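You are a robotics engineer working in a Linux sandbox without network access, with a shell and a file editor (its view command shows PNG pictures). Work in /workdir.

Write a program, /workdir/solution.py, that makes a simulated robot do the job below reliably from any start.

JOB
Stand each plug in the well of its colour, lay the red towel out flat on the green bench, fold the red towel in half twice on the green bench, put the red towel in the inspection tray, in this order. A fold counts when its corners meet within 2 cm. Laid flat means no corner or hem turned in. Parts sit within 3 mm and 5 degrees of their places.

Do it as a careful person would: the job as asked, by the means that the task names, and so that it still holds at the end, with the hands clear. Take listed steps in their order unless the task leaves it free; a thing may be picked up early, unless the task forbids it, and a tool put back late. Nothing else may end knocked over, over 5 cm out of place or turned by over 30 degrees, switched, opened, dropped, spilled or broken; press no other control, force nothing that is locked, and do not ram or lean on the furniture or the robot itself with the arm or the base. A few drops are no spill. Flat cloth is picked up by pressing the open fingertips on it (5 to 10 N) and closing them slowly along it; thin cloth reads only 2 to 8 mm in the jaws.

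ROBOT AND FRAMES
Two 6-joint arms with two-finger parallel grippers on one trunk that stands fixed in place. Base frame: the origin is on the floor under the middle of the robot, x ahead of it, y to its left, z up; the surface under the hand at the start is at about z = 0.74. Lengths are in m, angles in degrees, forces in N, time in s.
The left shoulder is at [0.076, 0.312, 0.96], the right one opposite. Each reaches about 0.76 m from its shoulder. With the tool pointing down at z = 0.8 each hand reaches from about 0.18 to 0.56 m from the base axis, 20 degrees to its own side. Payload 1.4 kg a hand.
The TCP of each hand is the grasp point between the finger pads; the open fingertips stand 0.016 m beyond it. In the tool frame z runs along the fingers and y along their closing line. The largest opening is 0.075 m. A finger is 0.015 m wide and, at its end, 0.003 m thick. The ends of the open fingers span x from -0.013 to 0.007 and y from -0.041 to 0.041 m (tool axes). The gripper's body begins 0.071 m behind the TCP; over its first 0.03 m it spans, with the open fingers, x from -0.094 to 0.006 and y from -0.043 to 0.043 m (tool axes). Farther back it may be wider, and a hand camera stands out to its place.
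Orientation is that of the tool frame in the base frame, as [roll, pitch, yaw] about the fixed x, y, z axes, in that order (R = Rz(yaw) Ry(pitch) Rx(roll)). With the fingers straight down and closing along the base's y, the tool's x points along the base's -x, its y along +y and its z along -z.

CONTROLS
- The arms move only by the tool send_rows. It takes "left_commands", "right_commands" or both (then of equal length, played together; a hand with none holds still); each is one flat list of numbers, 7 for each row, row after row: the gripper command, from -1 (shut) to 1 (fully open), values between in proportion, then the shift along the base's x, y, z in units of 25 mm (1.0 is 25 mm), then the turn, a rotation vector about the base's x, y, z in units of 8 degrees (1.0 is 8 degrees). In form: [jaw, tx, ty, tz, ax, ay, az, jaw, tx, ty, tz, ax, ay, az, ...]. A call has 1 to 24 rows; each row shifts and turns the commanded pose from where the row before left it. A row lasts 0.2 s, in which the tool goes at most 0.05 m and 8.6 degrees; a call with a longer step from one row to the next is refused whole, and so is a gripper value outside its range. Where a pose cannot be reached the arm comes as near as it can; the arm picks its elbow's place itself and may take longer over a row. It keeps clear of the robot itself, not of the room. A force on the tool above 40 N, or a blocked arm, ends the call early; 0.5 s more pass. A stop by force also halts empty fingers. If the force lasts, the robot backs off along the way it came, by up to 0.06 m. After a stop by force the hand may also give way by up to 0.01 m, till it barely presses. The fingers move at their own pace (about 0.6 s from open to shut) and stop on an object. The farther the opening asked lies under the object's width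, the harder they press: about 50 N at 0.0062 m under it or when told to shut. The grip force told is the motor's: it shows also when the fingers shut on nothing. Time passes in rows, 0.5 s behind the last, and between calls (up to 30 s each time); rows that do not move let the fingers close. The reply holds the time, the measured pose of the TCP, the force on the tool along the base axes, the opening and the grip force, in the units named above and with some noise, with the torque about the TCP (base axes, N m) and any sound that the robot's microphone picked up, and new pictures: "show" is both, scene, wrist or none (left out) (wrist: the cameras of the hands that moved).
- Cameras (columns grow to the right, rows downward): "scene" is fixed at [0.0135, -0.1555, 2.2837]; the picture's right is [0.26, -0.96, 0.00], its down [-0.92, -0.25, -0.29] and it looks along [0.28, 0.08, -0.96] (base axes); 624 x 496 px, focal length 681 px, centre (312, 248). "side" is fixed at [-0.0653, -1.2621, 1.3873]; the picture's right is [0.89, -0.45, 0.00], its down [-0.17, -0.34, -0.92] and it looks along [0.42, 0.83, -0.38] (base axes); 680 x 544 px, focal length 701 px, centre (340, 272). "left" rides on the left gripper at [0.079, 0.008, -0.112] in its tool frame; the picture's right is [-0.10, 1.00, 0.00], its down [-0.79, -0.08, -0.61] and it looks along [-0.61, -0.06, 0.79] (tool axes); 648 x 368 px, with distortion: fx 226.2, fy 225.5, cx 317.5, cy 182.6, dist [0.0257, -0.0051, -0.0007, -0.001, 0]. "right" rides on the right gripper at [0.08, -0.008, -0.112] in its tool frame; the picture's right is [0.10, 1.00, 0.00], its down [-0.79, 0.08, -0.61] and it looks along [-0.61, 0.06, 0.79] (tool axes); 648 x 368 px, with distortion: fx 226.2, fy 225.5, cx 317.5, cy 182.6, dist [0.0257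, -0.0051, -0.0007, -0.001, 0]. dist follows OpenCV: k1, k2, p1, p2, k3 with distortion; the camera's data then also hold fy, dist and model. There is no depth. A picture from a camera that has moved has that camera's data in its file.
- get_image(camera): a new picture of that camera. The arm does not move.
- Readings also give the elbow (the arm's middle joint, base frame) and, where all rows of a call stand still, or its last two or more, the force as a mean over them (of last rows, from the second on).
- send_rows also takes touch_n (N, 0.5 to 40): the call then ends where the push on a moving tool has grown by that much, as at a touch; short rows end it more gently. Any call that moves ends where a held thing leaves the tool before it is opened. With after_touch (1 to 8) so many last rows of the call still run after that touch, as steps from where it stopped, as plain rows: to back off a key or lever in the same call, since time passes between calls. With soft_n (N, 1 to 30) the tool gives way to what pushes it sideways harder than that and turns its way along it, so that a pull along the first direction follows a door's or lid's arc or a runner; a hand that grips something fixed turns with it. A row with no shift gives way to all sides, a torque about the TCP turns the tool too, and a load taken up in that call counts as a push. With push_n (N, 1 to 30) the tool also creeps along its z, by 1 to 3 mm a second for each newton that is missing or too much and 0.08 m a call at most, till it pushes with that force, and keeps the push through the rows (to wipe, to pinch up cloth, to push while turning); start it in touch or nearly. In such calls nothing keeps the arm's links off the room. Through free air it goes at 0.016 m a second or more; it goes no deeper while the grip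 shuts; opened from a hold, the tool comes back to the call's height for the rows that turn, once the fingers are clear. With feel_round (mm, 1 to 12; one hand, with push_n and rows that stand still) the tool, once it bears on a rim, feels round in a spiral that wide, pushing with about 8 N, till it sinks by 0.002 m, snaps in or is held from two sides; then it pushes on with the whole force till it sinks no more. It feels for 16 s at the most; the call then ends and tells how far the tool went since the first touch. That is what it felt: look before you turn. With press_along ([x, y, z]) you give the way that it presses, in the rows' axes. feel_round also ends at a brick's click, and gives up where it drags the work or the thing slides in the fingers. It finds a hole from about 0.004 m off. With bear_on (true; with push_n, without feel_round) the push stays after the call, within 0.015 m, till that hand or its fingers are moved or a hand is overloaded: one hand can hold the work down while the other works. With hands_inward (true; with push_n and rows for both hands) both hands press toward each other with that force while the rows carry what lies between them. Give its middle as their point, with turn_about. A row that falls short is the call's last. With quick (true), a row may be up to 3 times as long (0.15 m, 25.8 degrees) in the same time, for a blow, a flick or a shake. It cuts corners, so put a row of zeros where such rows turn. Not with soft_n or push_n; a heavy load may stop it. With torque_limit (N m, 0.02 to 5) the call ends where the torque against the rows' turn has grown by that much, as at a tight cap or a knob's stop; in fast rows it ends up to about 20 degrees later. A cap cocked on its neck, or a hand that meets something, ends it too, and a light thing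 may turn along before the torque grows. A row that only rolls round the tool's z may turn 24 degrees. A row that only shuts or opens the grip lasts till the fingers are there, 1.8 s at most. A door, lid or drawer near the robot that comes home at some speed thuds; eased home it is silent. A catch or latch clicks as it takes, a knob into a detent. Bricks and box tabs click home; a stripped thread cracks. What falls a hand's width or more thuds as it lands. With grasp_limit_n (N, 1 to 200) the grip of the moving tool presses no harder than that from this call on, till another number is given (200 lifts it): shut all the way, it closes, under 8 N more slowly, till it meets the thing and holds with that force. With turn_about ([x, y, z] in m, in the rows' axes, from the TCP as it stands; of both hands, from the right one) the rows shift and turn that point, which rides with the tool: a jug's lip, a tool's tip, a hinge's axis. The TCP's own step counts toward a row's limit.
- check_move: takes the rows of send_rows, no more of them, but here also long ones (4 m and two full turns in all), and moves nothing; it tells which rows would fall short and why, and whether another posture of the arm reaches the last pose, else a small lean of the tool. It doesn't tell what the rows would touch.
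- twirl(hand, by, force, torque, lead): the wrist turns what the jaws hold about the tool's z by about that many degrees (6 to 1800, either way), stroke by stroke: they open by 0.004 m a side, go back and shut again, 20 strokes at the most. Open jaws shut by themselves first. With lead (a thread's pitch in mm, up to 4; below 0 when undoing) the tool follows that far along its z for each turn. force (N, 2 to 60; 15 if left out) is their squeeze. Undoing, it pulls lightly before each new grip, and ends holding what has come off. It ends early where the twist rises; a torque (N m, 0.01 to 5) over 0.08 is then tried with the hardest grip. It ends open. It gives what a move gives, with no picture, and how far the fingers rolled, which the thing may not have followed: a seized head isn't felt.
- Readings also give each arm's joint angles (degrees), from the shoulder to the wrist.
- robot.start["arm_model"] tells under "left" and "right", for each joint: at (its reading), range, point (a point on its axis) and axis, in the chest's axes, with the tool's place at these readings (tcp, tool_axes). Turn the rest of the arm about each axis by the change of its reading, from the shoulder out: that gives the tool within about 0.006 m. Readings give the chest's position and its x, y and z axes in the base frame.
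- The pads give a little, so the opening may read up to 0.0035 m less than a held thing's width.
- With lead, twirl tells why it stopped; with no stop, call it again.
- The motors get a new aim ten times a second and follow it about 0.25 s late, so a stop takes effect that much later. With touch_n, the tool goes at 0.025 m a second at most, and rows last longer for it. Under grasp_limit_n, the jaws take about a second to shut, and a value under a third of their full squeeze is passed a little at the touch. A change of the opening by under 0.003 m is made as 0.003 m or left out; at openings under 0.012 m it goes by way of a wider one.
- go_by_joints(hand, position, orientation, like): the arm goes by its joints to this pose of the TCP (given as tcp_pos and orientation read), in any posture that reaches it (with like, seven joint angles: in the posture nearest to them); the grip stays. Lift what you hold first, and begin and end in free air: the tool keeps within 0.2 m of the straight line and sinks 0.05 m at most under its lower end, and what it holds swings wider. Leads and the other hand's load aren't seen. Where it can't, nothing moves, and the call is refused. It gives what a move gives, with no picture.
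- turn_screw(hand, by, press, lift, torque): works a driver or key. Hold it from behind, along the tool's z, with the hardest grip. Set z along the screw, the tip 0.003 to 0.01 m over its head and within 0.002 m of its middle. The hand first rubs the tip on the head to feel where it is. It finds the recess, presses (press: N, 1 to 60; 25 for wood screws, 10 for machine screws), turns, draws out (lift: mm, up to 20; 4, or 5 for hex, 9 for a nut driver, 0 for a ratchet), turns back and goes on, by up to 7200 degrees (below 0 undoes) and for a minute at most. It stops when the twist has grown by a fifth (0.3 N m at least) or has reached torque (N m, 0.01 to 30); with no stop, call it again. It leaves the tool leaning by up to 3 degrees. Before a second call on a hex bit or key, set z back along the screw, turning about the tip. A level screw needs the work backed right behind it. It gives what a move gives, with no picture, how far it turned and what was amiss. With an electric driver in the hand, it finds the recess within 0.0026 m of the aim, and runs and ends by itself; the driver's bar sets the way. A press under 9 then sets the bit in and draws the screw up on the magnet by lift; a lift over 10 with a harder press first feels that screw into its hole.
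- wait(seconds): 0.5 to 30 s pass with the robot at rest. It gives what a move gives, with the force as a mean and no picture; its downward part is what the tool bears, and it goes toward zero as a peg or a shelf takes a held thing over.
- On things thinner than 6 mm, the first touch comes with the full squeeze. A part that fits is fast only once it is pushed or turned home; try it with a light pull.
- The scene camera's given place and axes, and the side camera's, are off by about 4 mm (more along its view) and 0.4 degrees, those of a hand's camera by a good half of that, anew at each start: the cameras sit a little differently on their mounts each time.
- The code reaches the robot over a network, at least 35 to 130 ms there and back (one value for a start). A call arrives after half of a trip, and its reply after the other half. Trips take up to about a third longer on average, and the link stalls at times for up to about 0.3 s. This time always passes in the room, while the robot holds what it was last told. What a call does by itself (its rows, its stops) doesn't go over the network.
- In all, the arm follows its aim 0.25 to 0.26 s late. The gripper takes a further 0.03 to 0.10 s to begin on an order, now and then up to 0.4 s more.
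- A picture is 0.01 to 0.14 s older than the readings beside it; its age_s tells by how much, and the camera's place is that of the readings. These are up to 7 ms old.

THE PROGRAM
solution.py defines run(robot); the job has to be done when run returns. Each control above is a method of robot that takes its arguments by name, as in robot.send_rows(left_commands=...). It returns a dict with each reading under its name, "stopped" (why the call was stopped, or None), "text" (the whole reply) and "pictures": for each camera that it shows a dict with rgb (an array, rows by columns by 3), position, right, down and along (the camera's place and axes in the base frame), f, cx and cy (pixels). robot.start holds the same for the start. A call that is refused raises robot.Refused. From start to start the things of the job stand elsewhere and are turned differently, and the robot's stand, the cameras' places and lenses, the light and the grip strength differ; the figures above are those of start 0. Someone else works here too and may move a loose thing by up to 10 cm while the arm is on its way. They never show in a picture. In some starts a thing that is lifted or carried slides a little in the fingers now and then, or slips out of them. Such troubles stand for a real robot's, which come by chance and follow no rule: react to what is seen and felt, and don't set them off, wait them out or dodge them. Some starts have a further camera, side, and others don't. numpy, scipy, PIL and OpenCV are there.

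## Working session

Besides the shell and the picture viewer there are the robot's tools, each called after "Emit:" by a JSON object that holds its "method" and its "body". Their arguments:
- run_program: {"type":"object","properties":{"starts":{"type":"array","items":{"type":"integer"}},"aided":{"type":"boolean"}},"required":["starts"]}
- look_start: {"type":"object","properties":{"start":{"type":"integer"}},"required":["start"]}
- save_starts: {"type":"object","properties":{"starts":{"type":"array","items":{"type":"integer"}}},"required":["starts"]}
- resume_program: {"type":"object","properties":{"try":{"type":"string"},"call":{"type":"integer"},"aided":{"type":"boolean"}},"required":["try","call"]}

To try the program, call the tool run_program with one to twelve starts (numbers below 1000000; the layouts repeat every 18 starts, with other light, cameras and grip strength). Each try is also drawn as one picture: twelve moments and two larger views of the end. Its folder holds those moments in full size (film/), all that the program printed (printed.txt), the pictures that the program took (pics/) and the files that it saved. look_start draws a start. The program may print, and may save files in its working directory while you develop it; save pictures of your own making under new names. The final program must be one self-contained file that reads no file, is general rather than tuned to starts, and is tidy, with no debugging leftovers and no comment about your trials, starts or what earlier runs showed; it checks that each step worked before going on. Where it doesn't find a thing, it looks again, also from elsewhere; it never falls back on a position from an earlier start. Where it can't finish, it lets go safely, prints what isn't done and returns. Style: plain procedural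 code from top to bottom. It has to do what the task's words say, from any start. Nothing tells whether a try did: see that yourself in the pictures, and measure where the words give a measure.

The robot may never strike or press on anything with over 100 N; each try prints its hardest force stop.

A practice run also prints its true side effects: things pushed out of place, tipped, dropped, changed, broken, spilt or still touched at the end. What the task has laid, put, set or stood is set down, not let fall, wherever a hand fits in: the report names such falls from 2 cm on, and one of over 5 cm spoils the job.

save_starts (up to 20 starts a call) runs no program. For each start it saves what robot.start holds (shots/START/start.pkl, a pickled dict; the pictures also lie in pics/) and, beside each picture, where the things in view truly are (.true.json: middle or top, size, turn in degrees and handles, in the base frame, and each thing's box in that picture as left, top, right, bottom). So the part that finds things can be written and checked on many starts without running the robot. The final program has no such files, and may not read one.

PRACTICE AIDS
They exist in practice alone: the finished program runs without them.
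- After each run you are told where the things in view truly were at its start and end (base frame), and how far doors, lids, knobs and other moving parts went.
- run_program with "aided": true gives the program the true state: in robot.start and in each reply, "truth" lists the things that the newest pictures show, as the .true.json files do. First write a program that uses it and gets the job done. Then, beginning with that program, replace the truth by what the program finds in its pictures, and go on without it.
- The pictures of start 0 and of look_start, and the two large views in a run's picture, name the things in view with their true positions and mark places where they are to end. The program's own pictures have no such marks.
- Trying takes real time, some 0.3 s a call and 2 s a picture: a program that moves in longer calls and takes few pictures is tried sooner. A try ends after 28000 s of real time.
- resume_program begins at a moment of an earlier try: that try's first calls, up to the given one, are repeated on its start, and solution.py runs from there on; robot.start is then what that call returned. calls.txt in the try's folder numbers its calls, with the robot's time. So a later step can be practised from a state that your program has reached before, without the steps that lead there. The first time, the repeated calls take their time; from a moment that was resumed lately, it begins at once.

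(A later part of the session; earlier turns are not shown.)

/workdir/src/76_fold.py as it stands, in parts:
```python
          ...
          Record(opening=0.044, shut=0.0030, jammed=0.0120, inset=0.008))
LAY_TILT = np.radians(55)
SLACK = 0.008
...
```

View /workdir/dev/a.png

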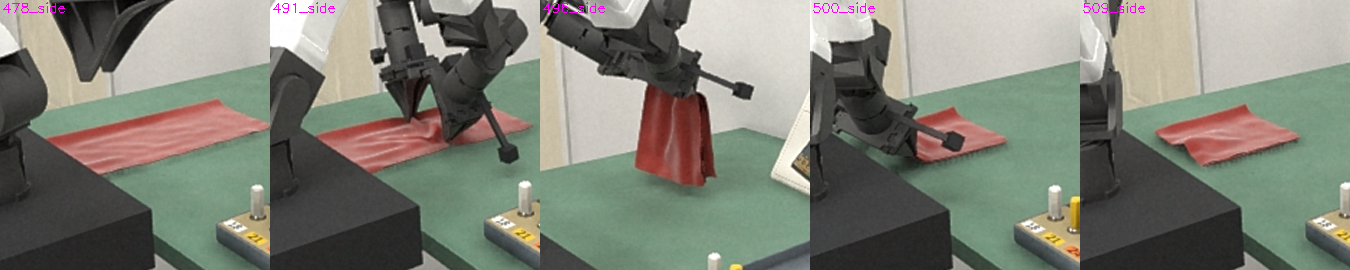

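```bash
cd /workdir; sed -i 's/LAY_TILT = np.radians(55)/LAY_TILT = np.radians(46)/' src/76_fold.py; cat src/60_plugs.py src/62_plug_moves.py
```

```text
# ---------------------------------------------------------------- choosing how to hold a plug

def gripper_points(opening):
    """Points all over the fingers, the gripper's body and the camera, in the tool frame."""
    points = []
    for z in np.linspace(TIP, -0.064, 15):
        back, thick = np.interp(z, [-0.064, TIP], [-0.094, -0.010]), np.interp(z, [-0.064, TIP], [0.027, 0.003])
        points += [[x, side * (opening / 2 + y), z] for x in np.linspace(back, 0.006, 2 + int(-back / 0.006))
                   for y in (0, thick) for side in (-1, 1)]
    points += [[x, y, z] for x in np.linspace(-0.094, 0.006, 9) for y in np.linspace(-0.048, 0.048, 9) for z in (-0.066, -0.10)]
    points += [[x, y, z] for x, z in ((0.066, -0.122), (0.080, -0.111), (0.094, -0.100), (0.102, -0.110), (0.110, -0.121))
               for y in (-0.024, -0.008, 0.008, 0.024)]
    return np.array(points)


def height_chart(job, margin, without=None):
    """Heights of the hard things on the map, each made wider by a margin."""
    points = map_points()
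    chart = tray_height(job, points, margin)
    for colour, plug in job.plugs.items():
        if colour != without:
            for along, radius in ((0.005, FOOT_RADIUS[colour]), (FOOT_TOP, FOOT_RADIUS[colour]), (0.04, 0.008), (PLUG_TOP, 0.008)):
                middle = plug.foot + along * plug.up
                covered = length(points[..., :2] - middle[:2]) < radius + margin
                chart = np.maximum(chart, covered * (middle[2] + radius * length(plug.up[:2])))
    return chart.astype(np.float32)


def surroundings(job, without=None):
    """Height charts of what the gripper must not touch, and of what it had better not: without one plug, or else
    without the towel."""
    towel = np.minimum(2.5 * CELL * ndimage.distance_transform_edt(job.towel_map) + 0.015, 0.07) * job.towel_map * bool(without)
    return Record(hard=height_chart(job, 0.003, without), points=gripper_points(PLUG_OPENING),
                  soft=np.maximum(height_chart(job, 0.012, without), towel).astype(np.float32))


def pose_cost(job, around, hand, place, axes):
    """How awkward it is to come straight down to this pose; infinite if it cannot be done."""
    low, high = (motor_joints(job, hand, place + rise * EZ, axes) for rise in (0.0, CARRY_RISE))
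    spare = min(slack(low), slack(high))
    if spare < 2:
        return np.inf
    gap = min(room(job, hand, low, PLUG_OPENING), room(job, hand, high, PLUG_OPENING))
    points = place + around.points @ axes.T
    if gap < 0.004 or np.min(points[:, 2] - map_value(around.hard, points)) < 0.001:
        return np.inf
    brushed = np.maximum(map_value(around.soft, points) - points[:, 2], 0)
    return (3 * ramp(spare, 15, 2) + 3 * ramp(gap, 0.03, 0.004) + 12 * np.sqrt(brushed.sum())
            + abs(low[4]) + 0.3 * abs(low[5]))


def grip_place(colour, foot, up, axes):
    """Where the TCP goes to hold a plug by its handle: a little way onto the pads, with the fingertips off the ground."""
    place = foot + GRIP_HEIGHT * up - 0.002 * unit(np.cross(axes[:, 1], up)) * np.sign(axes[:, 2] @ up - 1e-6)
    lowest = min(place[2] + axes[2] @ [x, 0, TIP] for x in (-0.010, 0.006))
    return place + max(foot[2] - FOOT_RADIUS[colour] * length(up[:2]) + 0.003 - lowest, 0) * EZ


def ways_to_hold(job, around, colour, foot, up, choices, yaws=range(0, 360, 15)):
    """For each choice of hand and of lean from the plug's axis, the best way to hold a plug in this pose."""
    tilt, holds = rotation(unit(np.cross(EZ, up)) * np.arccos(min(up[2], 1))), {}
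    for (hand, lean), yaw in itertools.product(choices, yaws):
        axes = tilt @ tool_axes(heading(up) + np.radians(yaw), np.radians(lean))
        if abs(axes[2, 1]) < 0.2 and axes[2, 2] < 0:
            cost = pose_cost(job, around, hand, grip_place(colour, foot, up, axes), axes) + (np.arccos(min(-axes[2, 2], 1)) / 0.5) ** 2
            if cost < (holds[hand, lean].cost if (hand, lean) in holds else np.inf):
                holds[hand, lean] = Record(cost=cost, hand=hand, axes=axes, foot=foot, up=up)
    return holds


def free_spots(job, around):
    """Places on the bench with room for a plug and the fingers, those near the wells first."""
    points = map_points()
    taken = (around.soft > 0) | np.any(np.abs(points[..., :2]) > BENCH_HALF - 0.02, -1) | (leaflet_distance(job, points) < 0.05)
    spots = points[::20, ::20][ndimage.distance_transform_edt(~taken)[::20, ::20] * CELL > 0.035]
    return spots[np.argsort(length(spots[:, :2] - job.rack[:2] - [0.10, 0.15]))]


def ways_to_seat(job, around, colour):
    seats = ways_to_hold(job, around, colour, well_place(job.rack, colour) + WELL_FLOOR * EZ, EZ, HOLDS)
    for (_, lean), seat in seats.items():
        seat.cost += (max(lean, 0) / 17) ** 3
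    return seats


def plan_plug(job, colour):
    """How to take this plug and where to put it: in its well if one hold will do for both, else on the bench
    where another hold can take it on. None if there is no way."""
    around, plug = surroundings(job, colour), job.plugs[colour]
    takes, seats = ways_to_hold(job, around, colour, plug.foot, plug.up, HOLDS), ways_to_seat(job, around, colour)
    cheapest = lambda holds: sorted(holds, key=lambda way: holds[way].cost)[:4]
    plans = [Record(cost=takes[way].cost + seats[way].cost + 5 * (plug.up[2] < 1), take=takes[way], put=seats[way], last=True)
             for way in takes if way in seats]
    if takes and seats and all(plan.cost > RELAY_COST + takes[cheapest(takes)[0]].cost + 1 for plan in plans):
        for spot in free_spots(job, around)[:80:2]:
            there = ways_to_hold(job, around, colour, spot, EZ, {*cheapest(takes), *cheapest(seats)}, range(0, 360, 30))
            onward = min([there[way].cost + seats[way].cost for way in cheapest(seats) if way in there] + [np.inf])
            plans += [Record(cost=takes[way].cost + there[way].cost + onward + RELAY_COST, take=takes[way],
                             put=there[way], last=False) for way in cheapest(takes) if way in there and onward < np.inf]
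    if seats and not plans and plug.up[2] < 0.7:
        plans = plans_to_turn(job, around, colour)
    return min(plans, key=lambda plan: plan.cost, default=None)


def plans_to_turn(job, around, colour):
    """Ways to lay a fallen plug down elsewhere, so that it can be stood up from there."""
    plug, plans = job.plugs[colour], []
    takes = ways_to_hold(job, around, colour, plug.foot, plug.up, itertools.product(HANDS, (90, 75, 60, 110, -90, -70, -50, -110)))
    for spot, turn in itertools.product(free_spots(job, around)[:80:4], np.arange(8) * np.pi / 4):
        up = direction(turn)
        foot = spot + FOOT_RADIUS[colour] * EZ - 0.025 * up
        there = ways_to_hold(job, around, colour, foot, up, [*takes, *itertools.product(HANDS, (54, 60))], (0, 180))
        onward = min([there[way].cost for way in there if way[1] in (54, 60)] + [np.inf])
        plans += [Record(cost=takes[way].cost + there[way].cost + onward, take=takes[way], put=there[way], last=False)
                  for way in takes if way in there and onward < np.inf]
    return plans


# ---------------------------------------------------------------- finding the plugs

def loose_colours(job):
    return [colour for colour in COLOURS if colour not in job.seated]


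def lost_colours(job):
    return [colour for colour in COLOURS if colour not in job.plugs]


def look_at_bench(job):
    """A picture from above with both arms out of the way; it renews what is known of the rack and the towel."""
    points = map_points()[::20, ::20].reshape(-1, 3)
    for hand in 2 * HANDS:
        park(job, hand, points[np.all(np.abs(points[:, :2]) < BENCH_HALF, 1)])
    view = scene_view(job)
    rack = find_rack(view)
    if rack is not None and max(length(well_place(rack, c) - well_place(job.rack, c)) for c in COLOURS) > 0.003:
        job.rack = rack
        for colour in job.seated:
            job.plugs[colour].foot = well_place(rack, colour) + WELL_FLOOR * EZ
    red = blobs(grown(shrunk(top_view(view, view.red, 0.015) > 0.5, 2), 2))
    job.towel_map = red[0] if red else np.zeros(map_points().shape[:2], bool)
    return view


def viewpoints(job, target):
    """Poses from which a hand's camera sees a place from above, each from another side than those before."""
    options, sights = [], []
    for hand, turn, lean, back in itertools.product(HANDS, range(-135, 136, 45), (10, 30, 50), (0.14, 0.22)):
        out = heading(target - arm_base(job, hand))
        for toward in (out, out + np.radians(turn)):
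            axes = tool_axes(out + np.radians(turn), np.radians(lean), toward)
            place = at_height(target, 0.04) - back * axes[:, 2]
            q = motor_joints(job, hand, place, axes)
            if slack(q) > 4 and room(job, hand, q) > 0.02:
                sight = unit(target - place - axes @ job.arms[hand].mount_place)
                options.append(Record(hand=hand, place=place, axes=axes, q=q, sight=sight, cost=3 * back + 1.5 * sight[2]))
    while options:
        apart = lambda option: min([length(option.sight - sight) for sight in sights] + [0.7])
        best = min(options, key=lambda option: option.cost - 3 * apart(option)
                   + 0.1 * np.abs(option.q - read_joints(job, option.hand)).max())
        sights.append(best.sight)
        options = [option for option in options if apart(option) > 0.25]
        yield best


def note_plug(job, colour, fit):
    """Keep where a plug was found, and whether that is in its well."""
    if fit.up[2] > np.cos(np.radians(14)):
        fit.foot, fit.up = handle_middle(fit) - GRIP_HEIGHT * EZ, EZ
        ground = float(tray_height(job, fit.foot))
        fit.foot[2] = min([ground] + [WELL_FLOOR] * (ground == RACK_TOP), key=lambda floor: abs(floor - fit.foot[2]))
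        if length(fit.foot - well_place(job.rack, colour) - WELL_FLOOR * EZ) < 0.005:
            job.seated.add(colour)
    job.plugs[colour] = fit


def inspect(job, target, count=3):
    """Look at a place from several sides for the plugs that are lost."""
    views = []
    for point in itertools.islice(viewpoints(job, target), count):
        if not lost_colours(job):
            break
        travel(job, point.hand, point.place, point.axes, rest=1)
        views.append(hand_view(job, point.hand))
        for colour in lost_colours(job):
            fits = filter(None, (plug_in_two(job, (earlier, views[-1]), colour, target) for earlier in views[:-1]))
            fit = max(fits, key=lambda fit: fit.score, default=None)
            check_plug(job, colour, fit)  #DEV
            if fit and fit.score > 0.52 and all(length(handle_middle(fit) - handle_middle(other)) > 0.012
                                                for other in job.plugs.values()):
                note_plug(job, colour, fit)


def search_plugs(job, everywhere):
    """Look for the lost plugs where the scene camera shows their colours and round the towel; then, if so told, all over."""
    view = look_at_bench(job)
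    leads = [fit.foot for lying in (False, True) for fit in plugs_in(job, view, lost_colours(job), lying).values()]
    if job.towel_map.any():
        leads.append(at_height(map_place(np.argwhere(job.towel_map).mean(0)), 0.0))
    if everywhere:
        leads += [at_height(job.rack, 0.0)] + [np.array([x, y, 0.0]) for x in (-0.25, 0.0) for y in (0.32, 0.0, -0.32)]
    for i, lead in enumerate(leads):
        if all(length(lead - earlier) > 0.05 for earlier in leads[:i]):
            inspect(job, lead)


# ---------------------------------------------------------------- standing the plugs in their wells

def drift(job, hand, view):
    """How far the tool, as its camera finds it, is from where the arm's model has it."""
    return view.tool[0] - pose(job, hand)[0]


def settle(job, hand, place, axes):
    """Take out the last millimetres that friction leaves."""
    for _ in range(3):
        if length(pose(job, hand)[0] - place) < 0.0008:
            break
        move(job, {hand: [(place, axes)]}, rest=1)


def refit_plug(view, colour, plug):
    """Where a view shows a plug that is about where it was, or None. A flat sight says little about the distance."""
    middle = handle_middle(plug)
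    fit = fit_plug([view], colour, [*middle, np.arccos(plug.up[2]), heading(plug.up)], [0.016, 0.016, 0, 0, 0.3 * (plug.up[2] < 1)])
    sight = unit(middle - view.place)
    away = unit(at_height(sight, 0.0))
    fit.foot = fit.foot - away * ((handle_middle(fit) - middle) @ away) * ramp(-sight[2], 0.6, 0.1)
    return fit if fit.score > 0.4 and length(handle_middle(fit) - middle) < 0.012 else None


def take_plug(job, colour, hold):
    """Look at the plug closely, grip its handle and lift it. Returns its foot in the tool frame, or None."""
    hand, plug = hold.hand, job.plugs.pop(colour)
    job.arms[hand].opening = PLUG_OPENING
    travel(job, hand, grip_place(colour, plug.foot, plug.up, hold.axes) + 0.06 * EZ, hold.axes, rest=1)
    view = hand_view(job, hand)
    fit = refit_plug(view, colour, plug) or (plug if colour in job.confirmed else None)
    job.confirmed.discard(colour)
    check_plug(job, colour, fit)  #DEV
    if fit is None:
        return None
    foot, axes = fit.foot - drift(job, hand, view), rotation(EZ * (heading(fit.up) - heading(plug.up)) * (plug.up[2] < 1)) @ hold.axes
    place = grip_place(colour, foot, fit.up, axes)
    move(job, {hand: [(place + 0.032 * EZ, axes)]}, speed=0.08, rest=1)
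    settle(job, hand, place + 0.032 * EZ, axes)
    if move(job, {hand: [(place, axes)]}, speed=0.04, rest=1, touch_n=TOUCH):
        settle(job, hand, place, axes)
    if pose(job, hand)[0][2] - place[2] < 0.008:
        set_jaws(job, hand, 0.0, rows=2)
    place, held = pose(job, hand)
    state(job, hand, "gripped")  #DEV
    width = job.reply[hand + "_grip_width"]
    if not 0.009 < width < (0.016 if fit.up[2] < 1 else 0.019):
        set_jaws(job, hand, PLUG_OPENING)
        shift(job, hand, 0.07 * EZ)
        if fit.up[2] < 0.3 and abs(width + 0.001 - 2 * FOOT_RADIUS[colour]) < 0.002:
            # The jaws met the foot: the plug lies the other way round.
            job.plugs[colour] = Record(foot=at_height(fit.foot + PLUG_TOP * fit.up, fit.foot[2]), up=fit.up * [-1, -1, 1])
        return None
    job.arms[hand].least_width = 0.007
    shift(job, hand, CARRY_RISE * EZ, speed=0.10)
    return held.T @ (foot - place) * [1, 0, 1]


def carry_plug(job, hold, grip, foot):
    """Bring the held plug over a place, at the height that clears the other things."""
    travel(job, hold.hand, at_height(foot, CARRY_RISE) - hold.axes @ grip, hold.axes, height=0.08, rest=1)


def release_plug(job, hand):
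    set_jaws(job, hand, PLUG_OPENING, rows=2)
    shift(job, hand, 0.06 * EZ, speed=0.08, rest=1)


def set_plug_down(job, colour, hold, grip):
    carry_plug(job, hold, grip, hold.foot)
    place = hold.foot - hold.axes @ grip
    move(job, {hold.hand: [(place + 0.02 * EZ, hold.axes)]}, speed=0.08, rest=1)
    move(job, {hold.hand: [(place - 0.008 * EZ, hold.axes)]}, speed=0.025, rest=1, touch_n=TOUCH)
    state(job, hold.hand, "set down", pose(job, hold.hand)[0] - place)  #DEV
    release_plug(job, hold.hand)
    job.plugs[colour] = Record(foot=hold.foot, up=hold.up)


def well_in_view(job, view, colour):
    """The middle of a well's floor as this view shows it; None if the rack isn't where it was."""
    edges = lambda change: [rack_edges(job.rack + change), well_edges(job.rack + change, loose_colours(job))]
    change, _, agreeing = fit_edges(lambda _: view, edges, np.diag([0.002, 0.002, 0.012]) ** 2, (5, 3, 2))
    note("  rack", agreeing, change * 1000)  #DEV
    return well_place(job.rack + change, colour) + WELL_FLOOR * EZ if agreeing >= 18 else None


def insert_plug(job, colour, hold, grip):
    """Lower the held plug into its well and let go; if it won't go in, keep it and return False."""
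    hand, axes, well, depth = hold.hand, hold.axes, hold.foot, RACK_TOP - WELL_FLOOR
    carry_plug(job, hold, grip, well)
    if well_in_view(job, hand_view(job, hand), colour) is None:
        return False
    for attempt in range(4):
        above = well - axes @ grip + (depth + 0.011) * EZ
        move(job, {hand: [(above, axes)]}, speed=0.08, rest=1)
        settle(job, hand, above, axes)
        view = hand_view(job, hand)
        seen = well_in_view(job, view, colour)
        well = well if seen is None else seen
        tcp, held = view.tool
        fit = fit_foot(view, colour, tcp + held @ grip, EZ, np.array([0.0025, 0.001, 0.001 if attempt else 0.002]))
        check_held(job, hand, colour, view, grip, fit)  #DEV
        grip = held.T @ (fit.foot - tcp) if fit.score > 0.8 else grip
        place = well - held @ grip - drift(job, hand, view)
        settle(job, hand, at_height(place, above[2]), axes)
        move(job, {hand: [(place - 0.002 * EZ, axes)]}, speed=0.025, rest=1, touch_n=TOUCH)
        left = pose(job, hand)[0][2] - place[2]
        state(job, hand, "down", (pose(job, hand)[0] - place) * 1000)  #DEV
        if left > depth / 2 and attempt > 0:
            send(job, {hand: [[jaw(job, hand), 0, 0, 0, 0, 0, 0]] * 3}, push_n=8, feel_round=5, press_along=[0, 0, -1])
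            state(job, hand, "felt", (pose(job, hand)[0] - place) * 1000, job.reply["text"][-200:])  #DEV
        if pose(job, hand)[0][2] - place[2] < depth / 2:
            release_plug(job, hand)
            return True
        grip = grip - held.T @ EZ * np.clip(left - depth, -0.002, 0.008)
        shift(job, hand, 0.025 * EZ, speed=0.05)
    return False


def shows_seated(job, view, colour):
    well = well_place(job.rack, colour) + WELL_FLOOR * EZ
    fit = fit_plug([view], colour, [*well + GRIP_HEIGHT * EZ, 0, 0], [0.008, 0.008, 0, 0, 0])
    check_plug(job, colour, fit, well)  #DEV
    return fit.score > 0.33 and length(fit.foot - well) < 0.006


def move_plug(job, colour, plan):
    """Carry out a plan, and look for the plug again if it isn't where it should be."""
    where = plan.take.foot
    try:
        grip = take_plug(job, colour, plan.take)
        job.tries[colour] += grip is None or plan.last
        if grip is not None and not plan.last:
            set_plug_down(job, colour, plan.put, grip)
        elif grip is not None and insert_plug(job, colour, plan.put, grip):
            where = plan.put.foot
            if shows_seated(job, hand_view(job, plan.put.hand), colour):
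                note_plug(job, colour, Record(foot=where, up=EZ))
        elif grip is not None:
            set_plug_down(job, colour, plan.take, grip)
            look_at_bench(job)
    except Slipped:
        note("SLIPPED", colour)  #DEV
        where = at_height(pose(job, plan.take.hand)[0], 0.0)
        set_jaws(job, plan.take.hand, PLUG_OPENING)
    if colour not in job.plugs:
        inspect(job, where)
        if colour in job.plugs and length(job.plugs[colour].foot - plan.take.foot) < 0.008:
            job.confirmed.add(colour)


def next_plug(job):
    """The colour of the plug that is easiest to take and a plan for it, or None."""
    def effort(colour):
        plug = job.plugs[colour]
        takes = ways_to_hold(job, surroundings(job, colour), colour, plug.foot, plug.up, HOLDS, range(0, 360, 45))
        return min([take.cost for take in takes.values()] + [30]) + 2 * job.tries[colour]

    for colour in sorted((colour for colour in loose_colours(job) if colour in job.plugs), key=effort):
        plan = plan_plug(job, colour)
        if plan is not None:
            note("PLAN", colour, plan.take.hand, plan.cost, plan.take.foot, plan.take.up, plan.put.foot, np.degrees(np.arcsin(-plan.take.axes[2, 0])))  #DEV
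            return colour, plan
    return None


def seat_plugs(job):
    view = look_at_bench(job)
    for colour, fit in plugs_in(job, view, lost_colours(job)).items():
        if fit.score > 0.6:
            note_plug(job, colour, fit)
    if lost_colours(job):
        search_plugs(job, everywhere=False)
    stuck = 0
    for _ in range(40):
        choice = next_plug(job)
        if choice is not None:
            move_plug(job, *choice)
        elif not loose_colours(job) or stuck == 3:
            break
        else:
            stuck += 1
            uncovered = move_towel_aside(job) if stuck > 1 else None
            if uncovered is not None:
                inspect(job, uncovered)
            search_plugs(job, everywhere=True)
    if loose_colours(job):
        raise Trouble("not in their wells: the %s plugs" % ", ".join(loose_colours(job)))
```

```bash
cd /workdir; cat src/55_handles.py | sed -n '/^def surroundings/,$p' | head -90; for s in 12 19; do echo == $s; grep -v "\] view\|  tip \|STOP.*changed by as much" $(ls -d runs/*_start$s | tail -1)/notes.txt | cut -c1-150 | tail -32; done
```

```text
== 12
[424] area 0.0574 hems [(4.8, 0.254, [((3, 0.048), 74), ((2, 0.041), 110)]), (7.0, 0.248, [((0, 0.026), 122), ((3, 0.048), 74)])]
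[424] DRAG left [-0.084  0.206  0.   ]
[428] corner moved [0.002 0.002 0.   ]
[436] pinched left [-0.087  0.194  0.018] F [2.7, -0.3, 10.1] w 0.0015 52.5  [-0.882 -0.266  2.495] [-1.177  0.138  0.998] [ -7.186 -11.674   1.16 ]
[442] TOWEL dragged [-0.169  0.189  0.001 -0.176  0.423  0.029 -0.145  0.171  0.004 -0.06   0.027  0.001] open 0.44 top 0.068 sides [0.195 0.236 0.255
[442]   end [-0.071  0.016  0.   ] 0.4051 2.2286
[446] corner moved [ 0.    -0.003  0.   ]
[454] pinched right [-0.061  0.039  0.016] F [-1.1, -1.3, 10.7] w 0.0023 50.9  [-0.381  0.164  2.88 ] [ 3.172  2.362 -0.568] [ 9.485 17.656 -1.033]
[471]   taut 13 0.4828 [5.898 4.886]
[472] TOWEL hanging [ 0.002  0.09   0.179  0.059  0.33   0.334  0.066  0.061  0.157  0.048 -0.158  0.363] open 0.29 top 0.38 sides [0.312 0.291 0.322 
[475] TOWEL laid [-0.224  0.139  0.001 -0.313  0.378  0.003 -0.167  0.149  0.001 -0.306 -0.112  0.   ] open 0.56 top 0.067 sides [0.264 0.255 0.272 0.
[475]   tips [-0.311  0.365  0.007] [-0.31  -0.114  0.007]
[481] corner moved [ 0.    -0.002  0.   ]
[489] pinched left [-0.165  0.116  0.016] F [2.6, -2.0, 9.4] w 0.0017 40.4  [-1.062  1.007  4.636] [-0.247  1.863  0.103] [-7.326  3.972  0.379]
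[495]   taut 2 0.2887 [4.894 4.001]
[496] TOWEL hanging [ 0.007 -0.064  0.021  0.001  0.257  0.048  0.028  0.254  0.33   0.028 -0.06   0.333] open 0.11 top 0.346 sides [0.313 0.322 0.283
[499] TOWEL laid [-0.027 -0.085  0.001 -0.051  0.259  0.001 -0.302  0.258  0.011 -0.306 -0.058  0.001] open 0.74 top 0.058 sides [0.28  0.345 0.251 0.
[499]   tips [-0.307  0.221  0.011] [-0.308 -0.065  0.008]
[505] TOWEL look2 [-0.045 -0.091  0.001 -0.051  0.258  0.001 -0.302  0.262  0.024 -0.31  -0.058  0.002] open 0.74 top 0.058 sides [0.267 0.349 0.252 0
[506] CHECKPOINT s2 call 506 clock 896.4
[506] area 0.0916 hems [(0.4, 0.289, [((3, 0.033), 108), ((0, 0.007), 112)]), (0.5, 0.345, [((2, 0.004), 72), ((3, 0.033), 108)]), (0.7, 0.34, [((0, 0
[506] BY HEM 0.5343 0.9036 [(array([-0.3  ,  0.254,  0.   ]), -25, 0), (array([-0.331, -0.072,  0.   ]), -52, 0)]
[509] corner moved [ 0.004 -0.009  0.   ]
[515] pinched left [-0.306  0.233  0.019] F [0.9, 1.9, 9.2] w 0.0017 54.0  [-0.213 -0.542  3.345] [-0.497 -0.346  2.447] [ -7.071 -12.084   2.713]
[519] corner moved [-0.001  0.     0.   ]
[527] pinched right [-0.326 -0.061  0.018] F [-2.1, -2.4, 9.7] w 0.0017 42.1  [0.327 0.251 3.433] [0.111 0.822 2.131] [7.019 9.422 1.98 ]
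[538]   taut 7 0.3335 [4.002 5.074]
[539] TOWEL hanging [ 0.041 -0.133  0.071  0.02   0.203  0.021  0.029  0.232  0.354  0.039 -0.063  0.344] open 0.09 top 0.362 sides [0.282 0.34  0.334
[542] TOWEL laid [-0.027 -0.118  0.001 -0.02   0.228  0.001 -0.313  0.231  0.006 -0.298 -0.063  0.002] open 0.78 top 0.058 sides [0.277 0.346 0.293 0.
[542]   tips [-0.308  0.242  0.007] [-0.305 -0.086  0.011]
[548] TOWEL end [-0.034 -0.117  0.001 -0.021  0.229  0.001 -0.322  0.243  0.014 -0.293 -0.039  0.002] open 0.77 top 0.059 sides [0.27  0.346 0.302 0.2
[549] CHECKPOINT end call 549 clock 970.9
== 19
[439] STOP stopped in row 1 (left hand): the force on the tool passed its limit at 40 N (the readings are from after the 
[439] gripped left [-0.033  0.222  0.035] F [-4.1, 1.7, 7.4] w 0.0238 0.0 stopped in row 1
[444]   plug green None None (array([-0.031,  0.207,  0.012]), 99) None 
[444]   plug black None None (array([-0.289, -0.041,  0.028]), 0) None 
[446]   plug green 0.8 [-0.003  0.184  0.452] (array([-0.031,  0.207,  0.012]), 99) 100.0 
[446]   plug black None None (array([-0.289, -0.041,  0.028]), 0) None 
[448]   plug black 0.26 [137.287 166.005 -32.809] (array([-0.289, -0.041,  0.028]), 0) 37.2423 
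[448] PLAN green left 12.765 [-0.028  0.18   0.017] [-0.108  0.979 -0.174] [-0.209 -0.078  0.   ] -46.0
[452]   plug green 0.8 [-0.003  0.184  0.452] (array([-0.031,  0.207,  0.012]), 99) 100.0 
[455] gripped left [-0.032  0.223  0.034] F [-1.1, -0.3, 2.4] w 0.03 0.1 stopped in row 5
[460]   plug green None None (array([-0.031,  0.207,  0.012]), 99) None 
[460]   plug black None None (array([-0.289, -0.041,  0.028]), 0) None 
[462]   plug green 0.79 [-0.546  0.006  0.452] (array([-0.031,  0.207,  0.012]), 99) 100.0 
[462]   plug black None None (array([-0.289, -0.041,  0.028]), 0) None 
[464]   plug black None None (array([-0.289, -0.041,  0.028]), 0) None 
[464] PLAN green left 12.7505 [-0.029  0.18   0.017] [-0.075  0.982 -0.174] [-0.209 -0.078  0.   ] -46.0
[468]   plug green 0.79 [-0.546  0.006  0.452] (array([-0.031,  0.207,  0.012]), 99) 100.0 
[475] gripped left [-0.03   0.222  0.031] F [-5.9, 2.7, 22.1] w 0.0 36.3 
[480]   plug green None None (array([-0.028,  0.205,  0.012]), 99) None 
[480]   plug black None None (array([-0.289, -0.041,  0.028]), 0) None 
[482]   plug green 0.79 [-0.215 -0.202  0.452] (array([-0.028,  0.205,  0.012]), 99) 100.0 
[482]   plug black None None (array([-0.289, -0.041,  0.028]), 0) None 
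[484]   plug black 0.17 [412.982  96.192  63.214] (array([-0.289, -0.041,  0.028]), 0) 0.0 
[484] PLAN green left 12.7058 [-0.029  0.177  0.017] [ 0.022  0.985 -0.174] [-0.209 -0.078  0.   ] -46.0
[488]   plug green 0.79 [-0.215 -0.202  0.452] (array([-0.028,  0.205,  0.012]), 99) 100.0 
[497] gripped left [-0.025  0.218  0.031] F [-3.1, 2.6, 20.5] w 0.0 40.6 
[502]   plug green None None (array([-0.025,  0.201,  0.012]), 99) None 
[502]   plug black None None (array([-0.289, -0.041,  0.028]), 0) None 
[504]   plug green 0.79 [0.607 0.46  0.452] (array([-0.025,  0.201,  0.012]), 99) 100.0 
[504]   plug black None None (array([-0.289, -0.041,  0.028]), 0) None 
[506]   plug black 0.21 [107.931 173.712 -17.314] (array([-0.289, -0.041,  0.028]), 0) 94.0 
[509] CHECKPOINT plugs call 509 clock 1006.6
```

```bash
cd /workdir; ls src dev | head -120; wc -l src/*; cat dev/build.sh
```

```text
dev:
_all.py
a.png
all_body.py
b.png
base0.py
build.sh
call.txt
call14.txt
call5.txt
call6.txt
devtools.py
ends.py
exp_cal.py
exp_now.py
exp_p1.py
exp_p2.py
exp_p3.py
exp_t1.py
exp_t2.py
exp_t3.py
exp_t4.py
exp_t5.py
fit0.py
fit1.py
fit2.py
fit3.py
fit4.py
fit5.py
fit6.py
fit7.py
fit8.py
fits.pkl
go.sh
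last.sh
lib.py
mk2.py
mk3.py
mkset.py
obs.pkl
pics.py
resume.txt
scenes0.png
scenes1.png
scenes2.png
set.pkl
set2.pkl
set3.pkl
src_0950
src_sweep
t1.py
t10.py
t10_body.py
t11.py
t11_body.py
t12.py
t12_body.py
t13.py
t13_body.py
t14.py
t14_body.py
t15.py
t15_body.py
t16.py
t16_body.py
t17.py
t17_body.py
t18.py
t19.py
t2.py
t20.py
t21.py
t22.py
t23.py
t24.py
t25.py
t26.py
t27.py
t28.py
t29.py
t3.py
t30.py
t31.py
t32.py
t33.py
t34.py
t35.py
t36.py
t37.py
t38.py
t39.py
t3_body.py
t4.py
t40.py
t41.py
t42.py
t43.py
t44.py
t45.py
t46.py
t4_body.py
t5.py
t5_body.py
t6.py
t6_body.py
t7.py
t7_body.py
t8.py
t8_body.py
t9.py
t9_body.py
tl.sh
towel_exp.py
tw.py
two.sh
wr.py
zr.py

src:
00_head.py
    74 src/00_head.py
   136 src/10_geometry.py
   102 src/20_arm.py
   205 src/30_views.py
   225 src/40_motion.py
   199 src/50_calibrate.py
   181 src/55_handles.py
   118 src/60_plugs.py
   279 src/62_plug_moves.py
   189 src/70_cloth_moves.py
   135 src/72_outline.py
   190 src/74_spread.py
   120 src/75_slide.py
   189 src/76_fold.py
  2342 total
#!/bin/bash
# usage: build.sh [experiment.py]   (dev build)   |   build.sh final
cd /workdir
if [ "$1" == "final" ]; then
  cat src/*.py | grep -v '#DEV$' > solution.py
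elif [ -n "$1" ]; then
  cat $(ls src/*.py | grep -v 90_) dev/devtools.py dev/$1 > solution.py
else
  cat src/*.py dev/devtools.py > solution.py
fi
python3 -m py_compile solution.py && wc -l solution.py
```

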